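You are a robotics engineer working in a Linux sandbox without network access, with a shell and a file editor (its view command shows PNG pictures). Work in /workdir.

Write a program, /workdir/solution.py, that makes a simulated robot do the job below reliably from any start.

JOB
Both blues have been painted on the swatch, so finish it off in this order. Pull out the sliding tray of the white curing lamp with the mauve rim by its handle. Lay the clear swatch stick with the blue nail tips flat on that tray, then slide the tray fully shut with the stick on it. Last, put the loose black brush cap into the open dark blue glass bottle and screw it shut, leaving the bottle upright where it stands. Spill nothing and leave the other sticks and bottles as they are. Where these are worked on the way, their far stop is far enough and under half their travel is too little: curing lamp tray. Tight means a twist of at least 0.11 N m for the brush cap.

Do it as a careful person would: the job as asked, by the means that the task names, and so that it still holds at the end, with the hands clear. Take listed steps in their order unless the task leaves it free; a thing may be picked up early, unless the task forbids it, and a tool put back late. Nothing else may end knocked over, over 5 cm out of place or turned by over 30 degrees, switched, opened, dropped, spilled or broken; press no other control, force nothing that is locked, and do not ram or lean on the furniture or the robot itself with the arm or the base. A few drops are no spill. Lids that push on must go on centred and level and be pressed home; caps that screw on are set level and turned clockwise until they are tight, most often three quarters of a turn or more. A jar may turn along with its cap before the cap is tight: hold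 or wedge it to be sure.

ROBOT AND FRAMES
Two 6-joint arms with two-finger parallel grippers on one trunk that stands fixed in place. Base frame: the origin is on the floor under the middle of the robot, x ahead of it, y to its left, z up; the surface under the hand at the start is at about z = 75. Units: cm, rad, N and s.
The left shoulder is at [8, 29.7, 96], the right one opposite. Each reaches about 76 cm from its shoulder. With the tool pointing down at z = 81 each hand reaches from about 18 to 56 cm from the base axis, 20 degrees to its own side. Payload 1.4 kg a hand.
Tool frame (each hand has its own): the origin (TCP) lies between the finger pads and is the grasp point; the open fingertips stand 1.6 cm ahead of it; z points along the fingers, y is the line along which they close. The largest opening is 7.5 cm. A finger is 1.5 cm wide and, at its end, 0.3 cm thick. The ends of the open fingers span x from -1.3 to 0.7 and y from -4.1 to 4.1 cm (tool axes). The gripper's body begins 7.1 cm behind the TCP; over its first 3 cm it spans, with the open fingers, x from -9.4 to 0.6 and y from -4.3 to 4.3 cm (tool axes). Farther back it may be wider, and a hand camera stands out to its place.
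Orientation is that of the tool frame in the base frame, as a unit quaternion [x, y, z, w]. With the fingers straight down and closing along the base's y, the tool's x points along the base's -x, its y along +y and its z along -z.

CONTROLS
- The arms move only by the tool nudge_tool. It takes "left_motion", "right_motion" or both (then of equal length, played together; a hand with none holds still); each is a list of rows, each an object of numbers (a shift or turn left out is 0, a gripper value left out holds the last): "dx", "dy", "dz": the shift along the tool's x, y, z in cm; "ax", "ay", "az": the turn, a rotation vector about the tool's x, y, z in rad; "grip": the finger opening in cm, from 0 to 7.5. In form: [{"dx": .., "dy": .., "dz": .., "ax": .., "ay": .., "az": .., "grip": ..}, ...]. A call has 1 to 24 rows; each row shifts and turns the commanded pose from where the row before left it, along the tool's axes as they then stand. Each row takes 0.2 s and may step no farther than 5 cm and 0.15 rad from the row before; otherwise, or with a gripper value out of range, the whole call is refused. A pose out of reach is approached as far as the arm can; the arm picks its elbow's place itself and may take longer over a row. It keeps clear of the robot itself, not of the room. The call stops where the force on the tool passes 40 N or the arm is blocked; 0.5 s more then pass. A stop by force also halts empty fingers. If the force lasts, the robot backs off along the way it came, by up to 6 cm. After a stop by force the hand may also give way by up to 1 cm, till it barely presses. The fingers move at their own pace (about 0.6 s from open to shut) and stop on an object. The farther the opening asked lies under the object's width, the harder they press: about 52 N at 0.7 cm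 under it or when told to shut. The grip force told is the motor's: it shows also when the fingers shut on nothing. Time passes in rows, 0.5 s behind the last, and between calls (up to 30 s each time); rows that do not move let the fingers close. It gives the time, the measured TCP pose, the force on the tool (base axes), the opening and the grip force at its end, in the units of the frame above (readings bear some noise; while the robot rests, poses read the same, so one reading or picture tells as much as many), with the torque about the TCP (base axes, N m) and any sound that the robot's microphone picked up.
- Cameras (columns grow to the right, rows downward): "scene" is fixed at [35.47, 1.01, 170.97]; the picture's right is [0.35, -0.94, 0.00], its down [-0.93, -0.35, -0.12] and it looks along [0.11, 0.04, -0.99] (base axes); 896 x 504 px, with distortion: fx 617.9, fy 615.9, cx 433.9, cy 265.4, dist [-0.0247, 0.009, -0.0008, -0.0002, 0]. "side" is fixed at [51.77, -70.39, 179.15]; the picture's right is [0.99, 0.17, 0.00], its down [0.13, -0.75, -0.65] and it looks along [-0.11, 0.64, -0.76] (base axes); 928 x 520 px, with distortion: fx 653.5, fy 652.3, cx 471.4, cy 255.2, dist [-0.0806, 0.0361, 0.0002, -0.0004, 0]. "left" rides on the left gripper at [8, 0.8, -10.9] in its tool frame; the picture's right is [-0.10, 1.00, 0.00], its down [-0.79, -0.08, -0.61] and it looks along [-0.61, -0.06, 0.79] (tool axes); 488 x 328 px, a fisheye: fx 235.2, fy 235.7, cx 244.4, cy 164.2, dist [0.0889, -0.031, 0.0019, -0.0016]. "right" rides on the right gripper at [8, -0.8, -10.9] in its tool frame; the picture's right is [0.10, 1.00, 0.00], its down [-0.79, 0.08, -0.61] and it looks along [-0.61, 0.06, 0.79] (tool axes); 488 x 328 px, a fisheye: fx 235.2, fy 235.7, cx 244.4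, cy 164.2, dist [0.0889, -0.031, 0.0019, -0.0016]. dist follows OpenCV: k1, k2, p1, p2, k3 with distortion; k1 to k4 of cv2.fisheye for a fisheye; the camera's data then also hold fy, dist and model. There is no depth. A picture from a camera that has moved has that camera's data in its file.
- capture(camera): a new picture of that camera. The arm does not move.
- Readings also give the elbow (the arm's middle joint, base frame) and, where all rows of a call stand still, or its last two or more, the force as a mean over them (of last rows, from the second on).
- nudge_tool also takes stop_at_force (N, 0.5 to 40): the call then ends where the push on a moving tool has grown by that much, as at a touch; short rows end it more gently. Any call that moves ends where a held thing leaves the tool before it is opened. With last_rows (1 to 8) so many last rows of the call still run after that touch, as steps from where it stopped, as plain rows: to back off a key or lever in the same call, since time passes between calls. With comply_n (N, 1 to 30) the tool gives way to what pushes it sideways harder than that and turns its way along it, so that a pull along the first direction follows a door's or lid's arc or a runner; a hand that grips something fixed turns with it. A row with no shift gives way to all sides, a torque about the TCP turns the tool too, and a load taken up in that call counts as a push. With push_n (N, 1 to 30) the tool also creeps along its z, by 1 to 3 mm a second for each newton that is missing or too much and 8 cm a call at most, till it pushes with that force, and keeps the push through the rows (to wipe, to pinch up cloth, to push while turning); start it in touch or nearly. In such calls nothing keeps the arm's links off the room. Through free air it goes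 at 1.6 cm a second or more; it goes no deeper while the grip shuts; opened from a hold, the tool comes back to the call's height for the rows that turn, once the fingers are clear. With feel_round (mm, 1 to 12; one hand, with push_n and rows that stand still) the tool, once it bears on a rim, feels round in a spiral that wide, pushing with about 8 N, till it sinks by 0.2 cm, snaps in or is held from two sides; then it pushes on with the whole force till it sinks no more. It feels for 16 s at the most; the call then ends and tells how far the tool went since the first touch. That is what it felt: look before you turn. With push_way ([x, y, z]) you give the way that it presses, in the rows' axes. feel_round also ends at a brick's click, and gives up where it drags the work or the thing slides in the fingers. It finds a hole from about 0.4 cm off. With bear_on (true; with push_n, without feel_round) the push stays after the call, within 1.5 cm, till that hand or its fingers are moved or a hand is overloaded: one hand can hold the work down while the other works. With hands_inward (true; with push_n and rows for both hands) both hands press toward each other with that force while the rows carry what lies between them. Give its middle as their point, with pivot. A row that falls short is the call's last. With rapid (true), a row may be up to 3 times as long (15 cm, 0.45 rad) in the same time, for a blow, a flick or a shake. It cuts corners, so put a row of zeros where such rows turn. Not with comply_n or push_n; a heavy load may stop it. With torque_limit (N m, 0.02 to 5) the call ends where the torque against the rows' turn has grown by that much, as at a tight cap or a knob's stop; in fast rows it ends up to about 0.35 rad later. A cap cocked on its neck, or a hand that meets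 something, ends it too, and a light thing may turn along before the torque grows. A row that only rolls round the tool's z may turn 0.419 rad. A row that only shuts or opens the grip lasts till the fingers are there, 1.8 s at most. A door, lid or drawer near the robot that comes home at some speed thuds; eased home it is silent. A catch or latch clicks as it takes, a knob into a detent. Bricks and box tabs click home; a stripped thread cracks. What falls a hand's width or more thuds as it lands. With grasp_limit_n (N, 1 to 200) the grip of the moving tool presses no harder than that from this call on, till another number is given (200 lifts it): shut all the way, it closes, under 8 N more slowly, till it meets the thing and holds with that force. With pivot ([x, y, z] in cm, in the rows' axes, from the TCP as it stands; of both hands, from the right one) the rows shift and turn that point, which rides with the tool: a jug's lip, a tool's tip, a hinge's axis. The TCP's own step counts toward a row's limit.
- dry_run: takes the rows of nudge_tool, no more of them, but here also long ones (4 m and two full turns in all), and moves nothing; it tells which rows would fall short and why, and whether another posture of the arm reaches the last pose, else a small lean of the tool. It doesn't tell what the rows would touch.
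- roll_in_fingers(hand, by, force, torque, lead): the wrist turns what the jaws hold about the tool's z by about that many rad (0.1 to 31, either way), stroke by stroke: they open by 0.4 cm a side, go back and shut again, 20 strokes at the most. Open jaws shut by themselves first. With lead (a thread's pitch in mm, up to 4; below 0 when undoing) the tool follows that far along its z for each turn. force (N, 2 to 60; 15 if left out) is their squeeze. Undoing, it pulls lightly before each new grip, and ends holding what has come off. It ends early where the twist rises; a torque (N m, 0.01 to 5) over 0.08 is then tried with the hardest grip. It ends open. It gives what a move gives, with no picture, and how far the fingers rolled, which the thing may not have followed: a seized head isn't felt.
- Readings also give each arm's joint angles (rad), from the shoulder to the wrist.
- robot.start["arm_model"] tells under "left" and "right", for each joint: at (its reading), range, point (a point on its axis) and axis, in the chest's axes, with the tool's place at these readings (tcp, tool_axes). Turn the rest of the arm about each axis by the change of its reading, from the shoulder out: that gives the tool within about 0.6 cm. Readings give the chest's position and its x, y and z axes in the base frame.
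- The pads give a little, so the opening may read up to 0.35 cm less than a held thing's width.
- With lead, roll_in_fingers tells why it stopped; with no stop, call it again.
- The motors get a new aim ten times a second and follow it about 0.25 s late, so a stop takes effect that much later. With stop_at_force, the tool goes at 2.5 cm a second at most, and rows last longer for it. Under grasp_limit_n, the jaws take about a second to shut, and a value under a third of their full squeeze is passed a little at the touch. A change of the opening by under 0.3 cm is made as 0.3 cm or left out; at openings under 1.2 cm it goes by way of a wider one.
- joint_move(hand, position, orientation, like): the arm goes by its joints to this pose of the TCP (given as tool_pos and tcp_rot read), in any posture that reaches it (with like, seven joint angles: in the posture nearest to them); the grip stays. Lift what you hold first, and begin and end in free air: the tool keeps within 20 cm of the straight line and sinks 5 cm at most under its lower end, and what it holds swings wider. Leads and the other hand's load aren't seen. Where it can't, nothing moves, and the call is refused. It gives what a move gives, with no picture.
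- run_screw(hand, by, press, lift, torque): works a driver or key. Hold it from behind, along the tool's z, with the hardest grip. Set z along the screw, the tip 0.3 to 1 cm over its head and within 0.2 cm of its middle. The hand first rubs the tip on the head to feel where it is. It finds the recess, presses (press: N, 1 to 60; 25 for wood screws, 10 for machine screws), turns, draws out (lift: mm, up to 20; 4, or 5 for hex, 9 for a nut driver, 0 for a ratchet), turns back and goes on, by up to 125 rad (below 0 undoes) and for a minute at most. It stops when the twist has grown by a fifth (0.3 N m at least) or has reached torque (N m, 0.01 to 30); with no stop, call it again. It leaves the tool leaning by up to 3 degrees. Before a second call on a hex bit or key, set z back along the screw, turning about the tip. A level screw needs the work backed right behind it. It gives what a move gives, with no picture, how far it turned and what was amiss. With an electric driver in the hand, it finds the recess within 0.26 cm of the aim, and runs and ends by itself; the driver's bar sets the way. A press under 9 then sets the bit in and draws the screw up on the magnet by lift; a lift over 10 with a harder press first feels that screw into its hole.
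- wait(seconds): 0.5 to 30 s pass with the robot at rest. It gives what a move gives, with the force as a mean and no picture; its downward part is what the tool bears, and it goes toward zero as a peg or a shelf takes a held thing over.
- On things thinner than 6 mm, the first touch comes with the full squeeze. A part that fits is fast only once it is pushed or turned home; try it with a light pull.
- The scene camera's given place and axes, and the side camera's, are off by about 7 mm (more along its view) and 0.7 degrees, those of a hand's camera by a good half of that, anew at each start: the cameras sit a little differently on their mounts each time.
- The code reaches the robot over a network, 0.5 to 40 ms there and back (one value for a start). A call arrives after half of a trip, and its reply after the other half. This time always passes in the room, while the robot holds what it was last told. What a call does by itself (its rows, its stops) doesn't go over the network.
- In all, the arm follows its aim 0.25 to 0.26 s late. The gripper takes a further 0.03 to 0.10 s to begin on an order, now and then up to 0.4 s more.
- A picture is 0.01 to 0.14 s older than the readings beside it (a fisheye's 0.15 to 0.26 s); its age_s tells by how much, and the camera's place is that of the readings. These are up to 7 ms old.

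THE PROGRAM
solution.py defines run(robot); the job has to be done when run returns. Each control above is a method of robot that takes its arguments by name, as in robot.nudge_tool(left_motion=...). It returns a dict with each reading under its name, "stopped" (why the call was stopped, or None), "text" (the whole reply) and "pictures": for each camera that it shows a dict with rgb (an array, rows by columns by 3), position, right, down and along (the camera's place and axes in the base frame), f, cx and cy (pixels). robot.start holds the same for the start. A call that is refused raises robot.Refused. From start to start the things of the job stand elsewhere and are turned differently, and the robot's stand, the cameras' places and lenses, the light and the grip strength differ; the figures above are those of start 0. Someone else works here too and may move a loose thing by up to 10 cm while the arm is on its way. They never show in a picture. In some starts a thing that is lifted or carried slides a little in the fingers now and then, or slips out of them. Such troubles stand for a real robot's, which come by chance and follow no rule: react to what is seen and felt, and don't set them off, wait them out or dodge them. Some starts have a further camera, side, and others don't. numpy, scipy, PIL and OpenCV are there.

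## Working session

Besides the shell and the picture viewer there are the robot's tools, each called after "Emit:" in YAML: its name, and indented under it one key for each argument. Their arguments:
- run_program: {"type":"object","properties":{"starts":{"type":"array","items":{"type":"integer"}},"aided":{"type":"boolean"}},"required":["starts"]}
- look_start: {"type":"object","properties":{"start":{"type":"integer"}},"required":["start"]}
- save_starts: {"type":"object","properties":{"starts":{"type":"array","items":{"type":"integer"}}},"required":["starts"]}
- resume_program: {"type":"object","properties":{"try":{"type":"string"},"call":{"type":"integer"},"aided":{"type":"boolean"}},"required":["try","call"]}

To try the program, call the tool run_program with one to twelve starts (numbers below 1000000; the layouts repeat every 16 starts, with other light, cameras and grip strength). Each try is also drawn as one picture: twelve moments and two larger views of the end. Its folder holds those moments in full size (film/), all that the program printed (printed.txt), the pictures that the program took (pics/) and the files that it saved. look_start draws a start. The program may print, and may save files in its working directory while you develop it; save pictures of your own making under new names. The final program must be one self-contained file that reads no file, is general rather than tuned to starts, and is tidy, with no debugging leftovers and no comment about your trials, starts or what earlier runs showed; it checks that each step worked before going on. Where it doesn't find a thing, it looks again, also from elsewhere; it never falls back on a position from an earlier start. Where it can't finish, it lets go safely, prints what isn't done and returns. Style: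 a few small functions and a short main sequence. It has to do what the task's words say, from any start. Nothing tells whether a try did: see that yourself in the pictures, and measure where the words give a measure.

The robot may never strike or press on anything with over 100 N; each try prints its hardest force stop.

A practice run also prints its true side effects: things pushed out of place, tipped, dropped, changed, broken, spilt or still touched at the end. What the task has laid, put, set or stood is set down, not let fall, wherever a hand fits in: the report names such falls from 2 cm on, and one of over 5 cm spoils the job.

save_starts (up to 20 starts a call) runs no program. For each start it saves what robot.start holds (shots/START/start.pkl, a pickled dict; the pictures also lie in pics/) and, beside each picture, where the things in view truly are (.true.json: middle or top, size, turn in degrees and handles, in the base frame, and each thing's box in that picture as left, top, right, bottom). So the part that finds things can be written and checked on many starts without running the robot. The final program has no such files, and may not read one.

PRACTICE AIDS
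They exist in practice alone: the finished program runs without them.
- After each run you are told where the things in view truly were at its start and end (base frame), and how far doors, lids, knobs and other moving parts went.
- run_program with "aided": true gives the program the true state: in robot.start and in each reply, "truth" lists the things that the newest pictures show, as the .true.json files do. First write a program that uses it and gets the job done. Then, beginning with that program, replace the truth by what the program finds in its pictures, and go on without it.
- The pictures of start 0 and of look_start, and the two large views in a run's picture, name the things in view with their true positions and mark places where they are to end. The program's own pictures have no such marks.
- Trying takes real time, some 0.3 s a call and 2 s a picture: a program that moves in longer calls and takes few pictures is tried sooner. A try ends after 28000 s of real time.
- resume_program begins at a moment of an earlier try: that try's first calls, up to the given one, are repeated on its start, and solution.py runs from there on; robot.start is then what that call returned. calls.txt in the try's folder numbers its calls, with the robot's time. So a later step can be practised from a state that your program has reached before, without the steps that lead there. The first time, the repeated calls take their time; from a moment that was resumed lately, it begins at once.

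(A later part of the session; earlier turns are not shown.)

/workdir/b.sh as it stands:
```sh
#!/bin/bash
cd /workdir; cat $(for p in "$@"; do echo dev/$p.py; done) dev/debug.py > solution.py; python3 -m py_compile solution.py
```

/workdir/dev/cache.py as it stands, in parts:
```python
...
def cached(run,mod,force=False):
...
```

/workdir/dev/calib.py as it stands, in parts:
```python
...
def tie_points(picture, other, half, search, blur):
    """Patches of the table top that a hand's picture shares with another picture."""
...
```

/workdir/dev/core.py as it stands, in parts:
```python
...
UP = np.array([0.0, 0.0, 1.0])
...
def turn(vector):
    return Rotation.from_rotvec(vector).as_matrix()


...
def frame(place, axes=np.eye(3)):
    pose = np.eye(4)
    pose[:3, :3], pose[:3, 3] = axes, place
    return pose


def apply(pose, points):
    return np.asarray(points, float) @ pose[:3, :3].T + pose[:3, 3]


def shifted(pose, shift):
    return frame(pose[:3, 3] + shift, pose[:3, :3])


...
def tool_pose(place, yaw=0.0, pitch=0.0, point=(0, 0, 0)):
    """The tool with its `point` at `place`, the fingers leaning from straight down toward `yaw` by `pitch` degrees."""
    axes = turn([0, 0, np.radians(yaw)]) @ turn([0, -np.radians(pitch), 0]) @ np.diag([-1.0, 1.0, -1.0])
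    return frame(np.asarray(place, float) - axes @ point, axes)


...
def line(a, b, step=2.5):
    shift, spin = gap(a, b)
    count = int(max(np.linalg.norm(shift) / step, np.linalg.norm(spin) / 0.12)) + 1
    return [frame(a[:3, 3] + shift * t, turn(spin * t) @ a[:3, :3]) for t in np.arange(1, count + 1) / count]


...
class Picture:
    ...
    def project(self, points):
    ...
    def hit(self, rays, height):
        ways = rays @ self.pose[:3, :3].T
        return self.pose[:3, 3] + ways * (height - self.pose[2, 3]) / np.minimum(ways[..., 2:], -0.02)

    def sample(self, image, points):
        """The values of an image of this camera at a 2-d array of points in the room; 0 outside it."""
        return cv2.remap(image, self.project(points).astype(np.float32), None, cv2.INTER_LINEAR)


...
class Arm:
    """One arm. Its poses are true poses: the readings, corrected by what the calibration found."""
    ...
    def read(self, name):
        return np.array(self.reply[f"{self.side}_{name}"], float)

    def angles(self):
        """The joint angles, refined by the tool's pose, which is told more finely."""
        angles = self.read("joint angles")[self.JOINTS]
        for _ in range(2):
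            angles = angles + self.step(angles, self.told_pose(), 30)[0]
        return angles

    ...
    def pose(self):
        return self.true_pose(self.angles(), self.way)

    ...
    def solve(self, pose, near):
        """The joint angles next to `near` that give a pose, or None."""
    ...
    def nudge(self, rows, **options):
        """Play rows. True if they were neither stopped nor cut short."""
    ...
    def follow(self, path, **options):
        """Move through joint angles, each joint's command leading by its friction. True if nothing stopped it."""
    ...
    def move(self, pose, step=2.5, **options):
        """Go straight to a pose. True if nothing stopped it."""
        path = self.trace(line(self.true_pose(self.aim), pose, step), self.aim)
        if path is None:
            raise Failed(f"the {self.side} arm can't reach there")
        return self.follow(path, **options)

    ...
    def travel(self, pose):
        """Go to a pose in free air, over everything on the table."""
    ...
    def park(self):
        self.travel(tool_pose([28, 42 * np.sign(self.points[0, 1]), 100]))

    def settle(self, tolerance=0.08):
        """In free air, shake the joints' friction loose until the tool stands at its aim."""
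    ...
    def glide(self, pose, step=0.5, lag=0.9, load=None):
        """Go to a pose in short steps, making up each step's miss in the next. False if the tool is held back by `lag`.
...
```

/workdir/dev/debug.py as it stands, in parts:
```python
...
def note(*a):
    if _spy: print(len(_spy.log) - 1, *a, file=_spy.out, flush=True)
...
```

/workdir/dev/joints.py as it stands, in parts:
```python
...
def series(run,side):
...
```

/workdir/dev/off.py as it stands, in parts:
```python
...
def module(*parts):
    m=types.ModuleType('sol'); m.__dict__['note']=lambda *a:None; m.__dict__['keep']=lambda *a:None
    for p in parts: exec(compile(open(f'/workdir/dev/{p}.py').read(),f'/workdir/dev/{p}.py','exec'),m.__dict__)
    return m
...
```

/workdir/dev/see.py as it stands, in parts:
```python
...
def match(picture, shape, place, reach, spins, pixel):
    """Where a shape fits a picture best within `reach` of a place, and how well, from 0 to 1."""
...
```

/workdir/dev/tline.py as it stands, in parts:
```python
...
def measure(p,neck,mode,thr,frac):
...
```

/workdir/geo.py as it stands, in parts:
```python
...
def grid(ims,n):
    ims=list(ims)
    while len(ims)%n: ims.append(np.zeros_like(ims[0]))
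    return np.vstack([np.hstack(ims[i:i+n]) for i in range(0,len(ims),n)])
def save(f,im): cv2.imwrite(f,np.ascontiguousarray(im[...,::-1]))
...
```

View /tmp/a.png

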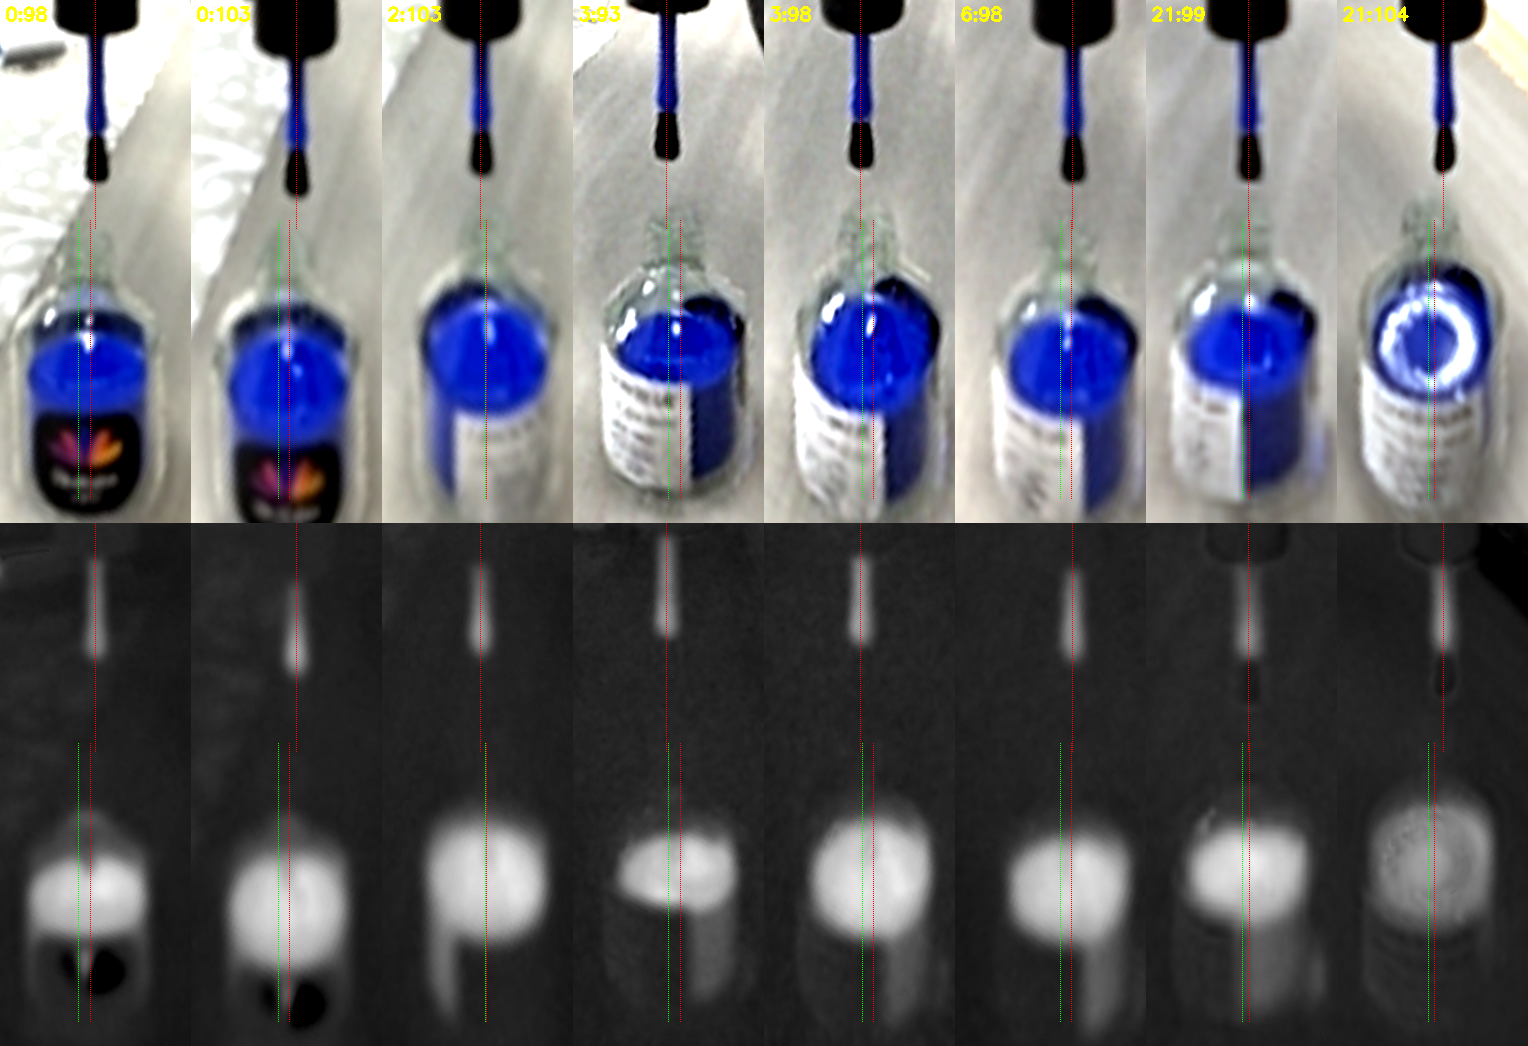

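```bash
cd /workdir; cat > dev/troll.py <<'EOF'
import sys; sys.path.insert(0,'/workdir')
from dev.cache import *
from scipy.optimize import least_squares
mod=module('core','calib','see')
for s in sys.argv[1:]:
    log,arms,scene,shots,P=cached(f'024_start{s}',mod)
    I=[i for i in P if 'neck' in log[i][2].get('kept',{})][:-5]
    for i in I:
        p=P[i]; k=log[i][2]['kept']; pose0=p.pose.copy(); w=k['neck']-pose0[:3,3]; w[2]=0; w/=np.linalg.norm(w)
        x=np.zeros(6)
        for half,search,blur in ((14,12,1.5),(10,4,1.2)):
            T=[t for o in [scene]+shots if (t:=mod.tie_points(p,o,half,search,blur))]
            if not T: break
            def f(x):
                p.pose=mod.frame(pose0[:3,3]+x[:3],mod.turn(x[3:])@pose0[:3,:3])
                return np.r_[np.concatenate([np.einsum('nij,nj->ni',W,p.project(o.hit(r,75))-F).ravel() for _,o,r,F,W in T])*.5,x[:3]/.5,x[3:]/.02]
            x=least_squares(f,x,loss='cauchy',x_scale=[1,1,1,.03,.03,.03]).x; r=f(x)
        print(s,i,p.cam,'bear %4.0f'%np.degrees(np.arctan2(w[1],w[0])),'shift',x[:3],'rot',np.degrees(x[3:]),'roll %.2f'%np.degrees(x[3:]@w),len(r),(abs(r)<1).mean().round(2),flush=True)
EOF
(python3 dev/troll.py 0 3 > /tmp/o1 &  python3 dev/troll.py 21 6 > /tmp/o2; wait; cat /tmp/o1 /tmp/o2)
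```

```text
024_start0 1.0 34.423928449525235 
 [ 1.27 -0.55  1.46  0.32  0.71 -0.51  0.2  -1.57 -1.36 -0.79  0.51  0.62  0.76 -0.68 -0.81] 
 [ 1.6   1.4  -0.49  0.98  0.28 -1.81 -0.69  1.16  0.19 -0.04 -0.09 -1.27 -0.97  1.22  0.68] [-0.16 -1.88  0.25 -1.33 -0.79  0.88]
0 83 right bear   96 shift [-0.16  0.08 -0.15] rot [ 0.08  0.04 -0.  ] roll 0.03 3024 0.88
0 88 left bear  -30 shift [-0.15 -0.1  -0.1 ] rot [ 0.7  -0.16 -0.06] roll 0.68 2210 0.94
0 93 left bear  -45 shift [-0.09 -0.14 -0.04] rot [ 0.48 -0.23 -0.11] roll 0.50 2046 0.94
0 98 left bear  -75 shift [-0.12 -0.07 -0.05] rot [ 0.59 -0.31 -0.11] roll 0.45 2508 0.93
0 103 left bear  -75 shift [-0.08 -0.02  0.05] rot [ 0.28 -0.53  0.12] roll 0.58 2354 0.95
0 108 left bear -120 shift [-0.34 -0.12  0.15] rot [ 0.45 -0.73  0.05] roll 0.41 3428 0.88
0 113 left bear -120 shift [-0.35 -0.13  0.11] rot [ 0.59 -0.58  0.04] roll 0.21 3334 0.86
024_start3 1.0 9.546874065182843 
 [-0.16  0.07  1.01 -0.17 -0.11 -0.49 -0.01 -1.   -0.81 -0.5  -0.63 -0.69 -0.2  -0.16 -0.32] 
 [-0.14  0.19  0.37  1.   -0.06 -0.05 -0.19  1.05  0.2   0.48  0.81 -0.55 -0.33  0.35  0.15] [-0.48  0.57  0.06  0.69  0.57 -0.26]
3 83 right bear   96 shift [ 0.05 -0.11 -0.03] rot [ 0.48  0.1  -0.12] roll 0.05 3848 0.92
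3 88 left bear  -44 shift [-0.11 -0.16 -0.45] rot [ 0.57 -0.43 -0.03] roll 0.71 1192 0.92
3 93 left bear  -75 shift [ 0.07  0.08 -0.26] rot [ 0.8  -0.18 -0.16] roll 0.38 1218 0.95
3 98 left bear  -75 shift [ 0.04 -0.03 -0.22] rot [ 0.71 -0.28 -0.  ] roll 0.46 1200 0.95
3 103 left bear -120 shift [ 0.01 -0.19 -0.13] rot [ 0.77 -0.59 -0.2 ] roll 0.13 1410 0.96
3 108 left bear -120 shift [-0.02  0.16 -0.23] rot [ 0.69 -0.3   0.08] roll -0.08 2866 0.95
024_start21 1.0 25.712116978103193 
 [-0.06  0.04  1.45  0.08 -0.16  0.57  0.44 -0.59 -0.41 -1.4  -0.7  -1.71 -1.2   0.83  0.67] 
 [-0.03  0.38  0.51  0.05  0.29 -0.53 -0.5   0.36  1.26  0.62  0.83 -1.4   0.46  1.59  0.34] [-0.1   0.54 -0.08  1.77  0.94  1.29]
21 84 right bear   92 shift [ 0.05 -0.   -0.  ] rot [0.14 0.11 0.05] roll 0.10 3092 0.94
21 89 left bear  -45 shift [-0.34 -0.23 -0.05] rot [ 0.57 -0.12  0.21] roll 0.49 2458 0.95
21 94 left bear  -75 shift [-0.17 -0.22 -0.14] rot [ 1.15 -0.59  0.19] roll 0.86 2096 0.96
21 99 left bear  -75 shift [-0.17 -0.18 -0.15] rot [ 0.87 -0.37  0.26] roll 0.57 2168 0.96
21 104 left bear -120 shift [ 0.25  0.17 -0.29] rot [ 0.67 -0.   -0.02] roll -0.33 1308 0.89
21 109 left bear -119 shift [-0.01  0.27 -0.38] rot [ 0.38 -0.32  0.16] roll 0.09 2036 0.91
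024_start6 1.0 16.37580976323469 
 [ 0.21 -0.38  2.14 -0.18 -0.14 -0.38 -0.09 -0.31 -1.01  1.13  0.22 -0.92 -1.35  0.67 -0.22] 
 [ 0.32  0.22  1.64 -0.13  0.11 -0.2   0.08  0.11 -0.31  0.07  0.68 -0.62  0.23  0.36 -0.54] [ 0.3   0.17 -0.5   0.52  0.78 -0.48]
6 83 right bear  103 shift [-0.16  0.03 -0.12] rot [-0.01 -0.01 -0.04] roll -0.01 3834 0.89
6 88 left bear  -45 shift [-0.09 -0.09 -0.13] rot [ 0.89 -0.42  0.05] roll 0.93 1612 0.93
6 93 left bear  -75 shift [ 0.03  0.06 -0.04] rot [ 0.76 -0.22 -0.11] roll 0.41 1772 0.95
6 98 left bear  -75 shift [0.16 0.25 0.01] rot [ 0.42 -0.32 -0.06] roll 0.42 1754 0.94
6 103 left bear -120 shift [-0.13 -0.07  0.01] rot [ 0.33 -0.24  0.17] roll 0.04 3404 0.89
6 108 left bear -120 shift [-0.11  0.05 -0.06] rot [ 0.45 -0.21 -0.04] roll -0.05 4018 0.9
```

```bash
cd /workdir; cat > dev/tline2.py <<'EOF'
from dev.tline import *
res=0.03
def planes(p,neck):
    across=np.cross(UP,p.pose[:3,3]-neck); across/=np.linalg.norm(across)
    U,V=np.meshgrid(np.arange(-3,3,res),np.arange(-6,5,res))
    rgb=np.float32(p.sample(np.float32(p.rgb),neck+U[...,None]*across+V[...,None]*UP)); rgb/=np.median(rgb.reshape(-1,3),0)
    return U,V,rgb
def ell(p,neck,lo,hi,R):
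    U,V,rgb=planes(p,neck); blue=rgb[...,2]-rgb[...,0]
    d=p.pose[:3,3]-neck+2.5*UP; slope=d[2]/np.hypot(*d[:2])
    top=np.percentile(blue[(abs(U)<1.3)&(V<-1.5)&(V>-3.5)],80)
    f=np.clip((blue/top-lo)/(hi-lo),0,1)
    u,v=np.meshgrid(np.arange(-60,61)*res,np.arange(-60,61)*res); r=np.hypot(u,v/slope)
    T=np.float32(np.exp(-((r-R+.15)/.12)**2)-np.exp(-((r-R-.15)/.12)**2))
    S=cv2.filter2D(f,-1,T); _,sc,_,(a,b)=cv2.minMaxLoc(S)
    return U[b,a],V[b,a],sc/T.clip(0).sum()
def neckfit(p,neck,bu,bv,w):
    U,V,rgb=planes(p,neck); f=np.log(rgb+.02)@np.float32(w)
    prof=f[(V[:,0]>bv+1.9)&(V[:,0]<bv+2.9)].mean(0); us=U[0]
    x=np.arange(-45,46)*res; T=np.exp(-((abs(x)-.42)/.17)**2)-np.exp(-((abs(x)-.85)/.17)**2)
    S=np.convolve(prof,T,'same'); S[abs(us-bu)>.35]=-9
    return us[S.argmax()],S.max()
base=[]
for s,i,p,k in D:
    c,b=k['true']; off=np.array(c['centre'])-b['centre']
    across,bu,bv,su,sv,a,slope=measure(p,k['neck'],'lin',.4,1.2); base.append((su-off@across,slope))
base=np.array(base); st=base[:,1]>.75
def rep(t,e): print(t,'all %.3f+-%.3f steep %.3f+-%.3f max %.2f'%(e.mean(),e.std(),e[st].mean(),e[st].std(),abs(e[st]).max()))
for lo,hi in((.2,.6),(.4,.8),(.6,.9),(0,1.2)):
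  for R in(1.25,1.35):
    X=np.array([ell(p,k['neck'],lo,hi,R) for s,i,p,k in D]); rep((lo,hi,R,X[:,2].mean().round(2),X[:,2].min().round(2)),base[:,0]-X[:,0])
X=np.array([ell(p,k['neck'],.4,.8,1.3) for s,i,p,k in D])
for w in((-1,0,0),(-1,-1,-1),(-1,2,-1),(-1,1,0),(-2,1,0),(-2,2,-1)):
    N=np.array([neckfit(p,k['neck'],x[0],x[1],w) for (s,i,p,k),x in zip(D,X)]); rep(w,base[:,0]-N[:,0]); print((base[:,0]-N[:,0]).round(2))
EOF
python3 -m dev.tline2
```

```text
(0.2, 0.6, 1.25, np.float64(0.55), np.float64(0.27)) all -0.120+-0.069 steep -0.130+-0.058 max 0.20
(0.2, 0.6, 1.35, np.float64(0.68), np.float64(0.4)) all -0.132+-0.071 steep -0.132+-0.068 max 0.22
(0.4, 0.8, 1.25, np.float64(0.7), np.float64(0.28)) all -0.136+-0.074 steep -0.137+-0.065 max 0.22
(0.4, 0.8, 1.35, np.float64(0.54), np.float64(0.36)) all -0.133+-0.101 steep -0.132+-0.105 max 0.26
(0.6, 0.9, 1.25, np.float64(0.51), np.float64(0.26)) all -0.165+-0.184 steep -0.134+-0.077 max 0.22
(0.6, 0.9, 1.35, np.float64(0.37), np.float64(0.25)) all -0.104+-0.169 steep -0.090+-0.186 max 0.40
(0, 1.2, 1.25, np.float64(0.28), np.float64(0.15)) all -0.129+-0.081 steep -0.137+-0.062 max 0.22
(0, 1.2, 1.35, np.float64(0.3), np.float64(0.19)) all -0.122+-0.068 steep -0.122+-0.070 max 0.22
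(-1, 0, 0) all -0.081+-0.076 steep -0.092+-0.075 max 0.25
[-0.02 -0.02  0.06 -0.25 -0.14 -0.07  0.06  0.06 -0.12 -0.1  -0.16 -0.19 -0.11 -0.04 -0.11 -0.14 -0.17 -0.2  -0.05 -0.05 -0.13 -0.13 -0.01 -0.07 -0.04 -0.07 -0.02 -0.05
 -0.08]
(-1, -1, -1) all -0.079+-0.083 steep -0.090+-0.085 max 0.25
[-0.02  0.01  0.09 -0.25 -0.14 -0.07  0.06  0.06 -0.12 -0.1  -0.16 -0.19 -0.11 -0.04 -0.11 -0.14 -0.17 -0.23 -0.05 -0.05 -0.16 -0.13  0.02 -0.07 -0.04 -0.04 -0.02 -0.05
 -0.08]
(-1, 2, -1) all -0.095+-0.063 steep -0.094+-0.059 max 0.20
[-0.05 -0.05 -0.21 -0.19 -0.11 -0.07  0.03  0.03 -0.03 -0.01 -0.1  -0.19 -0.11 -0.04 -0.14 -0.2  -0.17 -0.08 -0.08 -0.11 -0.07 -0.13 -0.16 -0.1  -0.04 -0.1  -0.05 -0.14
 -0.08]
(-1, 1, 0) all -0.087+-0.057 steep -0.090+-0.053 max 0.17
[-0.05 -0.05 -0.21 -0.16 -0.11 -0.07  0.    0.03 -0.06 -0.01 -0.13 -0.19 -0.11 -0.04 -0.14 -0.17 -0.08 -0.08 -0.08 -0.08 -0.07 -0.1  -0.16 -0.07 -0.04 -0.13  0.01 -0.11
 -0.08]
(-2, 1, 0) all -0.084+-0.065 steep -0.090+-0.068 max 0.22
[-0.02 -0.02 -0.09 -0.22 -0.14 -0.07  0.06  0.06 -0.12 -0.07 -0.13 -0.19 -0.11 -0.04 -0.11 -0.14 -0.14 -0.2  -0.05 -0.05 -0.13 -0.13 -0.04 -0.07 -0.04 -0.07 -0.02 -0.08
 -0.08]
(-2, 2, -1) all -0.086+-0.065 steep -0.090+-0.064 max 0.22
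[-0.02 -0.02 -0.12 -0.22 -0.14 -0.07  0.06  0.06 -0.12 -0.07 -0.13 -0.19 -0.11 -0.04 -0.11 -0.14 -0.17 -0.17 -0.08 -0.05 -0.13 -0.13 -0.04 -0.07 -0.04 -0.07 -0.02 -0.08
 -0.08]
```

```bash
cd /workdir
cat > dev/e10.py <<'EOF'

BR=np.array([-4.42,0,4.41])
def trial(r,T,scale,gain,rng):
    r.FRICTION=Arm.FRICTION
    r.move(shifted(T,2.5*UP+np.r_[rng.normal(size=2),0])); r.glide(shifted(T,UP))
    r.FRICTION=Arm.FRICTION*scale
    G=shifted(T,np.r_[rng.normal(size=2)*.2,0]); tip=apply(G,BR); h=1.0; out=[]; n=0
    while h>-0.7 and n<40:
        r.aim=r.aim+gain*(r.angles()-r.aim); r.move(shifted(G,h*UP)); n+=1
        e=apply(r.pose(),BR)-tip; lat=np.hypot(*e[:2]); out.append((round(lat*10,1),round(e[2],2)))
        if lat<0.1: h-=0.2
    o=np.array(out); z=o[(o[:,1]<0.3)&(o[:,1]>-.3),0]
    note('trial',scale,gain,n,'worst %.1f'%z.max(initial=0),o[:,0])
def run(robot):
    r=Arm(robot,'right'); l=Arm(robot,'left'); r.pair=l.pair=(r,l); l.park(); rng=np.random.default_rng(int(abs(r.read('force')).sum()*10))
    for place in ((32,-12,81),(44,-4,81)):
        T=tool_pose(place,-70,-50,BR); T=shifted(T,5*UP); r.FRICTION=Arm.FRICTION; r.travel(shifted(T,2*UP))
        for scale,gain in ((1,.7),(.4,.7),(.4,1),(0,1)):
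            for k in range(3): trial(r,T,scale,gain,rng)
EOF
./b.sh core e10
```

```text
(no output)
```

Emit:
run_program:
  starts: [21,0,3]
  aided: true

```text
start 21: the program ran to its end; ended at 422 s after 580 calls; force stops 0; side effects: none; picture: runs/025_start21/film.png
truly, at the start (base frame, cm): curing lamp tray middle [70.7, 4.5, 76.2], slid to 0.0 (shut 0.0, open 12.5); blue swatch stick middle [28.2, 13.2, 75.2], turned 93.0 degrees; blue polish bottle middle [31.5, -14.3, 77.6], turned -42.0 degrees; brush cap middle [41.7, -20.2, 75.9], turned -90.0 degrees; yellow swatch stick middle [59.5, -12.4, 75.3], turned 179.0 degrees; practice tip stick middle [51.3, 30.3, 75.2], turned -90.0 degrees; brush cap middle [57.8, -32.4, 76.0], turned -47.0 degrees; practice tip stick middle [54.4, 30.2, 75.2], turned -92.0 degrees; spray bottle middle [61.6, 67.0, 100.5], turned -160.0 degrees; green swatch stick middle [58.1, -36.3, 75.3], turned -177.0 degrees; ninety-nine second button middle [67.5, 0.9, 84.3], slid to -0.0 (shut 0.0, open 0.2); practice tip stick middle [57.5, 29.0, 75.2], turned -89.0 degrees; sixty second button middle [67.5, 4.5, 84.3], slid to -0.0 (shut 0.0, open 0.2); thirty second button middle [67.5, 8.1, 84.3], slid to -0.0 (shut 0.0, open 0.2); blue gel bottle middle [65.4, -33.9, 77.7], turned -4.0 degrees
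truly, at the end (base frame, cm): curing lamp tray middle [70.7, 4.5, 76.2], slid to 0.0 (shut 0.0, open 12.5); blue swatch stick middle [28.2, 13.2, 75.2], turned 93.0 degrees; blue polish bottle middle [31.5, -14.3, 77.6], turned -42.0 degrees; brush cap middle [41.7, -20.2, 75.9], turned -90.0 degrees; yellow swatch stick middle [59.5, -12.4, 75.3], turned 179.0 degrees; ninety-nine second button middle [67.5, 0.9, 84.3], slid to -0.0 (shut 0.0, open 0.2); sixty second button middle [67.5, 4.5, 84.3], slid to -0.0 (shut 0.0, open 0.2); thirty second button middle [67.5, 8.1, 84.3], slid to -0.0 (shut 0.0, open 0.2); gel curing lamp middle [73.0, 4.5, 79.6], turned -90.0 degrees; brush cap middle [57.8, -32.4, 76.0], turned -47.0 degrees; brush cap middle [76.5, -14.5, 79.3], turned -102.0 degrees; orange gel bottle middle [76.5, -14.5, 77.7], turned -102.0 degrees; practice tip stick middle [51.3, 30.3, 75.2], turned -90.0 degrees; brush cap middle [72.5, -27.4, 79.3], turned -102.0 degrees; green swatch stick middle [58.1, -36.3, 75.3], turned -177.0 degrees; brush cap middle [77.8, -21.0, 79.3], turned -100.0 degrees
truly, parts that move: curing lamp tray slides from 0 (shut) to 125 (open) mm: 0 at the start, 0 to 0 on the way, 0 at the end; ninety-nine second button slides from 0 (shut) to 2 (open) mm: -0 at the start, -0 to -0 on the way, -0 at the end; sixty second button slides from 0 (shut) to 2 (open) mm: -0 at the start, -0 to -0 on the way, -0 at the end; thirty second button slides from 0 (shut) to 2 (open) mm: -0 at the start, -0 to -0 on the way, -0 at the end

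start 0: the program ran to its end; ended at 456 s after 605 calls; force stops 0; side effects: none; picture: runs/025_start0/film.png
truly, at the start (base frame, cm): curing lamp tray middle [70.7, 14.5, 76.2], slid to 0.0 (shut 0.0, open 12.5); blue swatch stick middle [45.8, 19.4, 75.2], turned -151.0 degrees; curing lamp bed top [72.0, 14.5, 76.2], turned -90.0 degrees; blue polish bottle middle [46.3, 1.4, 77.6], turned -166.0 degrees; brush cap middle [41.7, -10.2, 75.9], turned -90.0 degrees; practice tip stick middle [51.3, 40.3, 75.2], turned -90.0 degrees; practice tip stick middle [54.4, 40.2, 75.2], turned -92.0 degrees; practice tip stick middle [57.5, 39.0, 75.2], turned -89.0 degrees; thirty second button middle [67.5, 18.1, 84.3], slid to -0.0 (shut 0.0, open 0.2); sixty second button middle [67.5, 14.5, 84.3], slid to -0.0 (shut 0.0, open 0.2); dryer fan middle [67.6, 37.5, 83.2], turned to -0.0 degrees (shut 0.0, open 360.0); ninety-nine second button middle [67.5, 10.9, 84.3], slid to -0.0 (shut 0.0, open 0.2); yellow swatch stick middle [59.5, -2.4, 75.3], turned 179.0 degrees; nail dryer middle [68.0, 37.5, 79.9], turned -90.0 degrees; brush cap middle [57.8, -22.4, 76.0], turned -47.0 degrees; green swatch stick middle [58.1, -26.3, 75.3], turned -177.0 degrees
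truly, at the end (base frame, cm): curing lamp tray middle [70.7, 14.5, 76.2], slid to 0.0 (shut 0.0, open 12.5); blue swatch stick middle [45.8, 19.4, 75.2], turned -151.0 degrees; curing lamp bed top [72.0, 14.5, 76.2], turned -90.0 degrees; blue polish bottle middle [46.3, 1.4, 77.6], turned -166.0 degrees; brush cap middle [41.7, -10.2, 75.9], turned -90.0 degrees; yellow swatch stick middle [59.5, -2.4, 75.3], turned 179.0 degrees; brush cap middle [57.8, -22.4, 76.0], turned -47.0 degrees; ninety-nine second button middle [67.5, 10.9, 84.3], slid to -0.0 (shut 0.0, open 0.2); green swatch stick middle [58.1, -26.3, 75.3], turned -177.0 degrees; sixty second button middle [67.5, 14.5, 84.3], slid to -0.0 (shut 0.0, open 0.2); blue gel bottle middle [65.4, -23.9, 77.7], turned -4.0 degrees; flowered work mat middle [65.8, -23.0, 75.1], turned -90.0 degrees; brush cap middle [72.5, -17.4, 79.3], turned -102.0 degrees; thirty second button middle [67.5, 18.1, 84.3], slid to -0.0 (shut 0.0, open 0.2); brush cap middle [76.5, -4.5, 79.3], turned -102.0 degrees; pink gel bottle middle [72.5, -17.4, 77.7], turned -102.0 degrees
truly, parts that move: curing lamp tray slides from 0 (shut) to 125 (open) mm: 0 at the start, 0 to 0 on the way, 0 at the end; thirty second button slides from 0 (shut) to 2 (open) mm: -0 at the start, -0 to -0 on the way, -0 at the end; sixty second button slides from 0 (shut) to 2 (open) mm: -0 at the start, -0 to -0 on the way, -0 at the end; dryer fan turns from 0 (shut) to 360 (open) degrees: -0 at the start, -0 to -0 on the way, -0 at the end; ninety-nine second button slides from 0 (shut) to 2 (open) mm: -0 at the start, -0 to -0 on the way, -0 at the end

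start 3: the program ran to its end; ended at 469 s after 630 calls; force stops 0; side effects: none; picture: runs/025_start3/film.png
truly, at the start (base frame, cm): curing lamp tray middle [70.7, 14.5, 76.2], slid to 0.0 (shut 0.0, open 12.5); blue swatch stick middle [35.1, 25.3, 75.2], turned -42.0 degrees; curing lamp bed top [72.0, 14.5, 76.2], turned -90.0 degrees; blue polish bottle middle [39.4, -16.6, 77.6], turned -28.0 degrees; brush cap middle [41.7, -10.2, 75.9], turned -90.0 degrees; practice tip stick middle [51.3, 40.3, 75.2], turned -90.0 degrees; thirty second button middle [67.5, 18.1, 84.3], slid to -0.0 (shut 0.0, open 0.2); brush cap middle [57.8, -22.4, 76.0], turned -47.0 degrees; sixty second button middle [67.5, 14.5, 84.3], slid to -0.0 (shut 0.0, open 0.2); ninety-nine second button middle [67.5, 10.9, 84.3], slid to -0.0 (shut 0.0, open 0.2); practice tip stick middle [54.4, 40.2, 75.2], turned -92.0 degrees; yellow swatch stick middle [59.5, -2.4, 75.3], turned 179.0 degrees; practice tip stick middle [57.5, 39.0, 75.2], turned -89.0 degrees; green swatch stick middle [58.1, -26.3, 75.3], turned -177.0 degrees; dryer fan middle [67.6, 37.5, 83.2], turned to -0.0 degrees (shut 0.0, open 360.0); blue gel bottle middle [65.4, -23.9, 77.7], turned -4.0 degrees
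truly, at the end (base frame, cm): curing lamp tray middle [70.7, 14.5, 76.2], slid to 0.0 (shut 0.0, open 12.5); blue swatch stick middle [35.1, 25.3, 75.2], turned -42.0 degrees; curing lamp bed top [72.0, 14.5, 76.2], turned -90.0 degrees; blue polish bottle middle [39.4, -16.6, 77.6], turned -28.0 degrees; brush cap middle [41.7, -10.2, 75.9], turned -90.0 degrees; yellow swatch stick middle [59.5, -2.4, 75.3], turned 179.0 degrees; brush cap middle [57.8, -22.4, 76.0], turned -47.0 degrees; ninety-nine second button middle [67.5, 10.9, 84.3], slid to -0.0 (shut 0.0, open 0.2); green swatch stick middle [58.1, -26.3, 75.3], turned -177.0 degrees; sixty second button middle [67.5, 14.5, 84.3], slid to -0.0 (shut 0.0, open 0.2); blue gel bottle middle [65.4, -23.9, 77.7], turned -4.0 degrees; brush cap middle [72.5, -17.4, 79.3], turned -102.0 degrees; flowered work mat middle [65.8, -23.0, 75.1], turned -90.0 degrees; thirty second button middle [67.5, 18.1, 84.3], slid to -0.0 (shut 0.0, open 0.2); brush cap middle [76.5, -4.5, 79.3], turned -102.0 degrees; practice tip stick middle [51.3, 40.3, 75.2], turned -90.0 degrees
truly, parts that move: curing lamp tray slides from 0 (shut) to 125 (open) mm: 0 at the start, 0 to 0 on the way, 0 at the end; thirty second button slides from 0 (shut) to 2 (open) mm: -0 at the start, -0 to -0 on the way, -0 at the end; sixty second button slides from 0 (shut) to 2 (open) mm: -0 at the start, -0 to -0 on the way, -0 at the end; ninety-nine second button slides from 0 (shut) to 2 (open) mm: -0 at the start, -0 to -0 on the way, -0 at the end; dryer fan turns from 0 (shut) to 360 (open) degrees: -0 at the start, -0 to -0 on the way, -0 at the end
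```

```bash
cd /workdir; python3 - <<'EOF'
import re,glob,collections,numpy as np
R=collections.defaultdict(list)
for f in sorted(glob.glob('runs/025_*/notes.txt')):
    for l in open(f):
        m=re.match(r'\d+ trial (\S+) (\S+) (\d+) worst (\S+)',l)
        if m: R[m[1],m[2]].append((int(m[3]),float(m[4])))
for k,v in R.items(): v=np.array(v); print(k,v[:,0].mean().round(1),v[:,0].max(),v[:,1].mean().round(2),v[:,1])
EOF
grep trial runs/025_start21/notes.txt | sed -n '1,12p' | cut -c1-200
```

```text
('1', '0.7') 18.2 30.0 1.92 [2.5 1.5 1.  1.5 1.7 1.9 1.8 2.3 1.5 0.9 1.3 4.8 2.3 2.3 0.6 2.3 2.3 2.1]
('0.4', '0.7') 18.1 36.0 1.71 [1.  0.8 2.7 2.1 1.6 1.5 0.7 1.  1.3 2.8 2.4 0.8 2.9 0.7 2.7 1.  2.7 2. ]
('0.4', '1') 20.2 28.0 2.07 [1.5 2.1 2.4 0.7 3.7 1.7 1.3 1.3 2.3 2.3 2.2 2.5 2.8 2.3 1.1 3.  3.2 0.9]
('0', '1') 21.1 30.0 2.39 [3.4 3.8 3.8 2.9 2.  2.9 2.3 1.5 1.3 1.3 3.2 2.2 2.8 3.1 1.2 0.7 2.  2.6]
30 trial 1 0.7 19 worst 1.8 [2.  0.6 2.2 1.6 1.7 1.6 0.9 0.4 0.7 0.5 0.6 0.6 1.2 1.8 1.6 1.1 1.5 0.5 0.1]
54 trial 1 0.7 19 worst 2.3 [1.7 0.9 1.  0.9 1.5 2.5 1.6 1.5 0.9 1.4 0.9 1.8 0.8 1.1 2.1 2.3 0.5 0.4 0.2]
75 trial 1 0.7 15 worst 1.5 [1.2 0.2 0.5 0.9 1.2 0.6 1.5 1.  1.4 0.5 0.2 0.5 0.6 1.1 0.7]
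95 trial 0.4 0.7 12 worst 0.7 [0.3 0.7 0.4 0.6 1.1 0.2 0.7 0.4 0.3 1.5 1.6 0.9]
113 trial 0.4 0.7 13 worst 1.0 [0.5 0.5 0.6 1.  1.1 0.5 0.7 0.2 1.  0.6 1.1 0.5 0.6]
134 trial 0.4 0.7 15 worst 1.3 [0.3 1.5 1.7 0.5 0.1 0.5 1.1 1.3 0.8 0.8 1.2 0.8 1.3 0.7 0.3]
159 trial 0.4 1 20 worst 1.3 [2.2 1.7 0.8 1.6 0.4 0.1 1.1 0.3 2.1 0.9 1.2 1.3 0.5 1.3 1.3 0.8 0.3 1.9 2.5 0.4]
178 trial 0.4 1 14 worst 1.3 [0.6 0.7 0.8 2.3 1.3 1.8 0.1 1.3 0.7 0.9 0.6 0.9 1.7 0.6]
205 trial 0.4 1 22 worst 2.3 [2.4 1.2 0.4 0.6 1.7 1.8 0.2 2.9 0.9 1.  2.3 1.2 1.3 0.9 0.9 0.4 1.4 1.6 2.5 0.9 1.  0.5]
234 trial 0 1 24 worst 2.3 [2.7 2.2 1.1 1.  1.1 0.8 0.8 1.8 1.3 0.7 0.4 1.  0.2 1.6 1.8 1.6 2.1 1.9 2.2 0.3 2.3 1.6 0.3 0.2]
254 trial 0 1 14 worst 1.5 [1.8 2.2 0.3 0.6 1.9 1.1 0.4 0.5 0.8 0.  1.5 1.  0.9 0.6]
273 trial 0 1 14 worst 1.3 [1.3 0.3 0.5 2.3 0.9 0.7 0.6 1.3 0.7 1.1 0.1 1.  0.8 0.4]
```

```bash
cd /workdir; python3 - <<'EOF'
import matplotlib; matplotlib.use('Agg'); import matplotlib.pyplot as plt
from dev.joints import *
fig,ax=plt.subplots(6,2,figsize=(17,12))
for col,(run,i0,i1) in enumerate((('025_start21',205,275),('025_start0',480,570))):
    a,out=series(run,'right'); o=[x for x in out if i0<=x[0]<=i1]
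    I=[x[0] for x in o]; C=np.degrees([x[3] for x in o]); Q=np.degrees([x[4] for x in o])
    for j in range(6):
        ax[j,col].plot(I,C[:,j]-np.median(C[:,j]-Q[:,j]),'.-r'); ax[j,col].plot(I,Q[:,j],'.-b'); ax[j,col].grid()
plt.tight_layout(); plt.savefig('/tmp/a.png',dpi=85)
EOF
```

```text
Traceback (most recent call last):
  File "<stdin>", line 1, in <module>
ModuleNotFoundError: No module named 'matplotlib'
```

View /tmp/a.png

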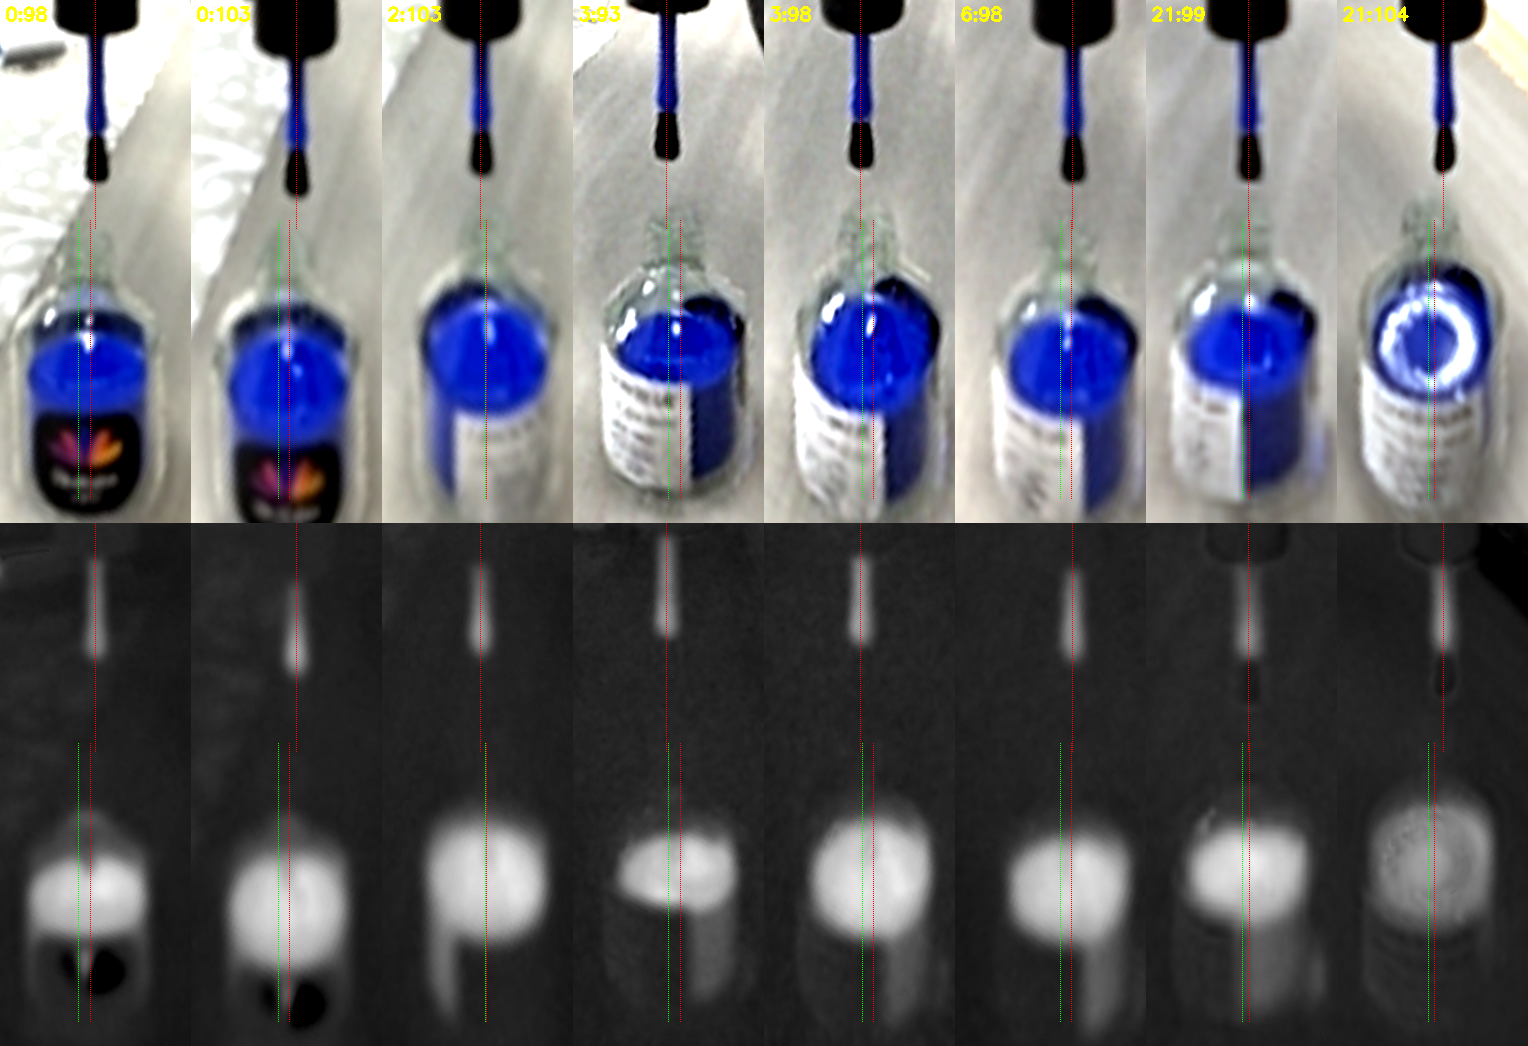

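```bash
cd /workdir; cat > plot.py <<'EOF'
import numpy as np,cv2
def plot(series,w=700,h=160,title='',tick=None):
    im=np.full((h,w,3),255,np.uint8); lo=min(np.min(s) for s in series); hi=max(np.max(s) for s in series)+1e-6
    Y=lambda v:(h-8-(np.asarray(v)-lo)/(hi-lo)*(h-16))
    if tick:
        for t in np.arange(np.ceil(lo/tick),hi/tick)*tick: cv2.line(im,(0,int(Y(t))),(w,int(Y(t))),(220,220,220))
    for s,c in zip(series,[(255,0,0),(0,0,255),(0,150,0),(0,0,0)]):
        P=np.int32(np.c_[np.linspace(5,w-5,len(s)),Y(s)]); cv2.polylines(im,[P],False,c,1,cv2.LINE_AA)
        for p in P: cv2.circle(im,tuple(map(int,p)),2,c,-1)
    cv2.putText(im,f'{title} {lo:.2f}..{hi:.2f}',(4,12),0,.4,(0,0,0)); im[-1]=0; return im
EOF
python3 - <<'EOF'
from plot import *
from dev.joints import *
cols=[]
for col,(run,i0,i1) in enumerate((('025_start21',212,273),('025_start0',545,605))):
    a,out=series(run,'right'); o=[x for x in out if i0<=x[0]<=i1]
    C=np.degrees([x[3] for x in o]); Q=np.degrees([x[4] for x in o])
    cols.append(np.vstack([plot([C[:,j]-np.median(C[:,j]-Q[:,j]),Q[:,j]],title=f'j{j+1}',tick=.5) for j in range(6)]))
save('/tmp/a.png',np.hstack(cols))
EOF
```

```text
(no output)
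```

View /tmp/a.png

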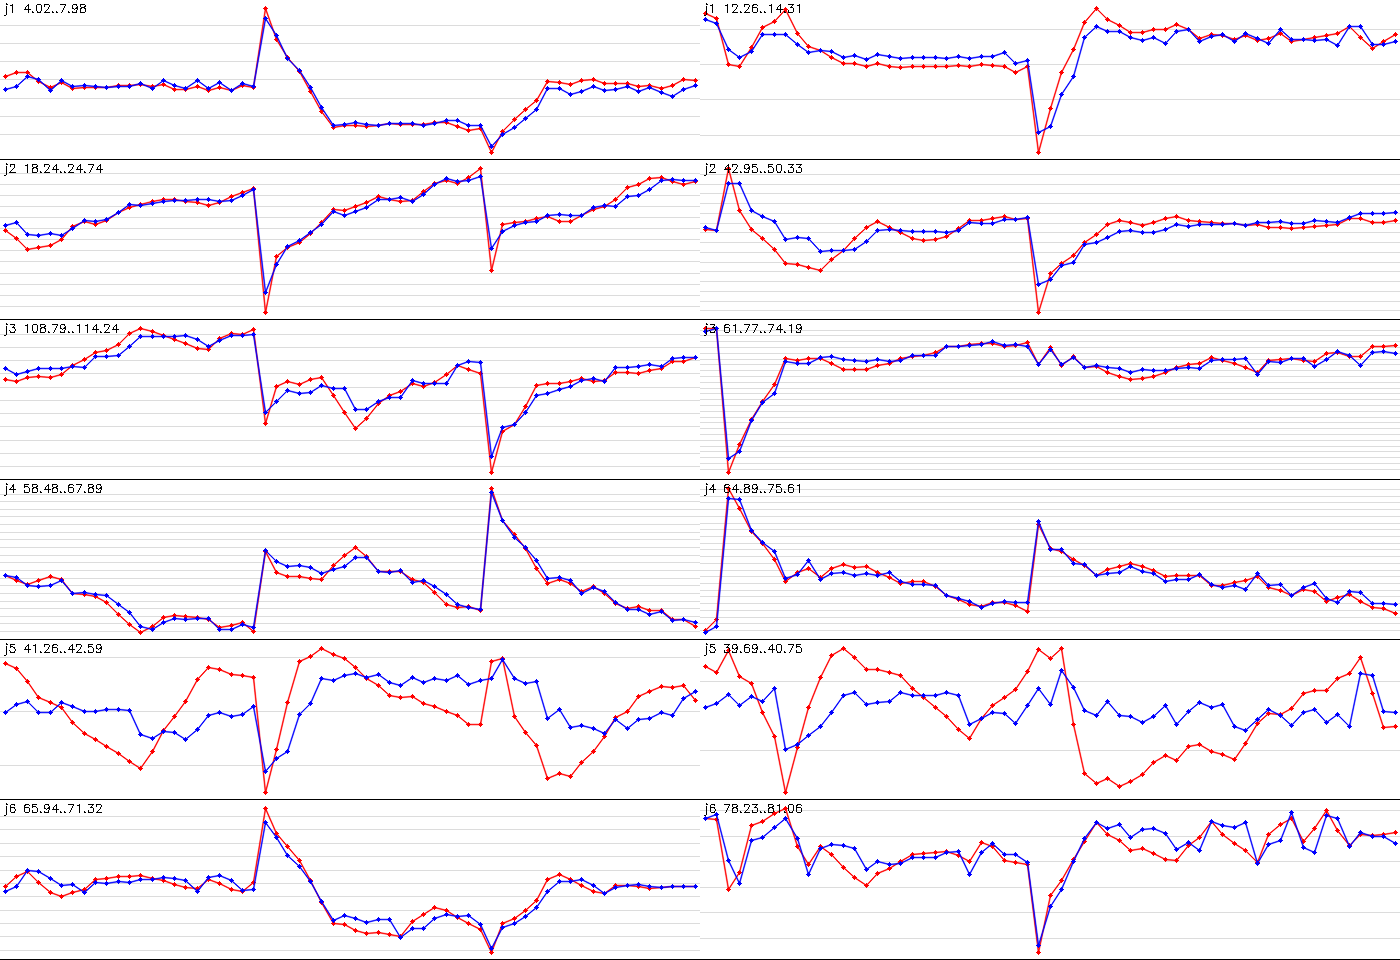

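```bash
cd /workdir; cat > dev/e10.py <<'EOF'

BR=np.array([-4.42,0,4.41])
def err(r,G):
    r.nudge([{'dz':0.}]*2); e=apply(r.pose(),BR)-apply(G,BR); return np.round([np.hypot(*e[:2])*10,e[2]*10],1)
def start(r,T,rng):
    r.move(shifted(T,2.5*UP+np.r_[rng.normal(size=2),0])); return shifted(T,np.r_[rng.normal(size=2)*.2,0])
def S(r,T,rng,step):
    G=start(r,T,rng); r.move(G); r.settle(.05); a=err(r,G); G=shifted(G,-.7*UP); r.move(G,step); b=err(r,G); G=shifted(G,-1.5*UP); r.move(G,step); note('S',step,a,b,err(r,G))
def L(r,T,rng,step):
    G=start(r,T,rng); out=[]; q=r.solve(G,r.aim); back=np.radians([1.5,-3,-2,3,1.5,1.5])
    for k in range(5):
        r.follow([q+back]); r.follow(list(np.linspace(q+back,q,4)[1:])); out.append(err(r,G))
        if out[-1][0]<.6 or k==4: break
        r.aim=r.aim+.8*(r.angles()-r.aim)
    G=shifted(G,-.7*UP); r.move(G,step); b=err(r,G); G=shifted(G,-1.5*UP); r.move(G,step); note('L',step,out[-1],b,err(r,G),np.array(out)[:,0])
def run(robot):
    r=Arm(robot,'right'); l=Arm(robot,'left'); r.pair=l.pair=(r,l); l.park(); rng=np.random.default_rng(int(abs(r.read('force')).sum()*10))
    for place in ((32,-12,81),(44,-4,81)):
        T=tool_pose(place,-70,-50,BR); T=shifted(T,5*UP); r.travel(shifted(T,2*UP))
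        for k in range(4):
            for f in (S,L): f(r,T,rng,(2.5,.25)[k%2])
EOF
./b.sh core e10
```

```text
(no output)
```

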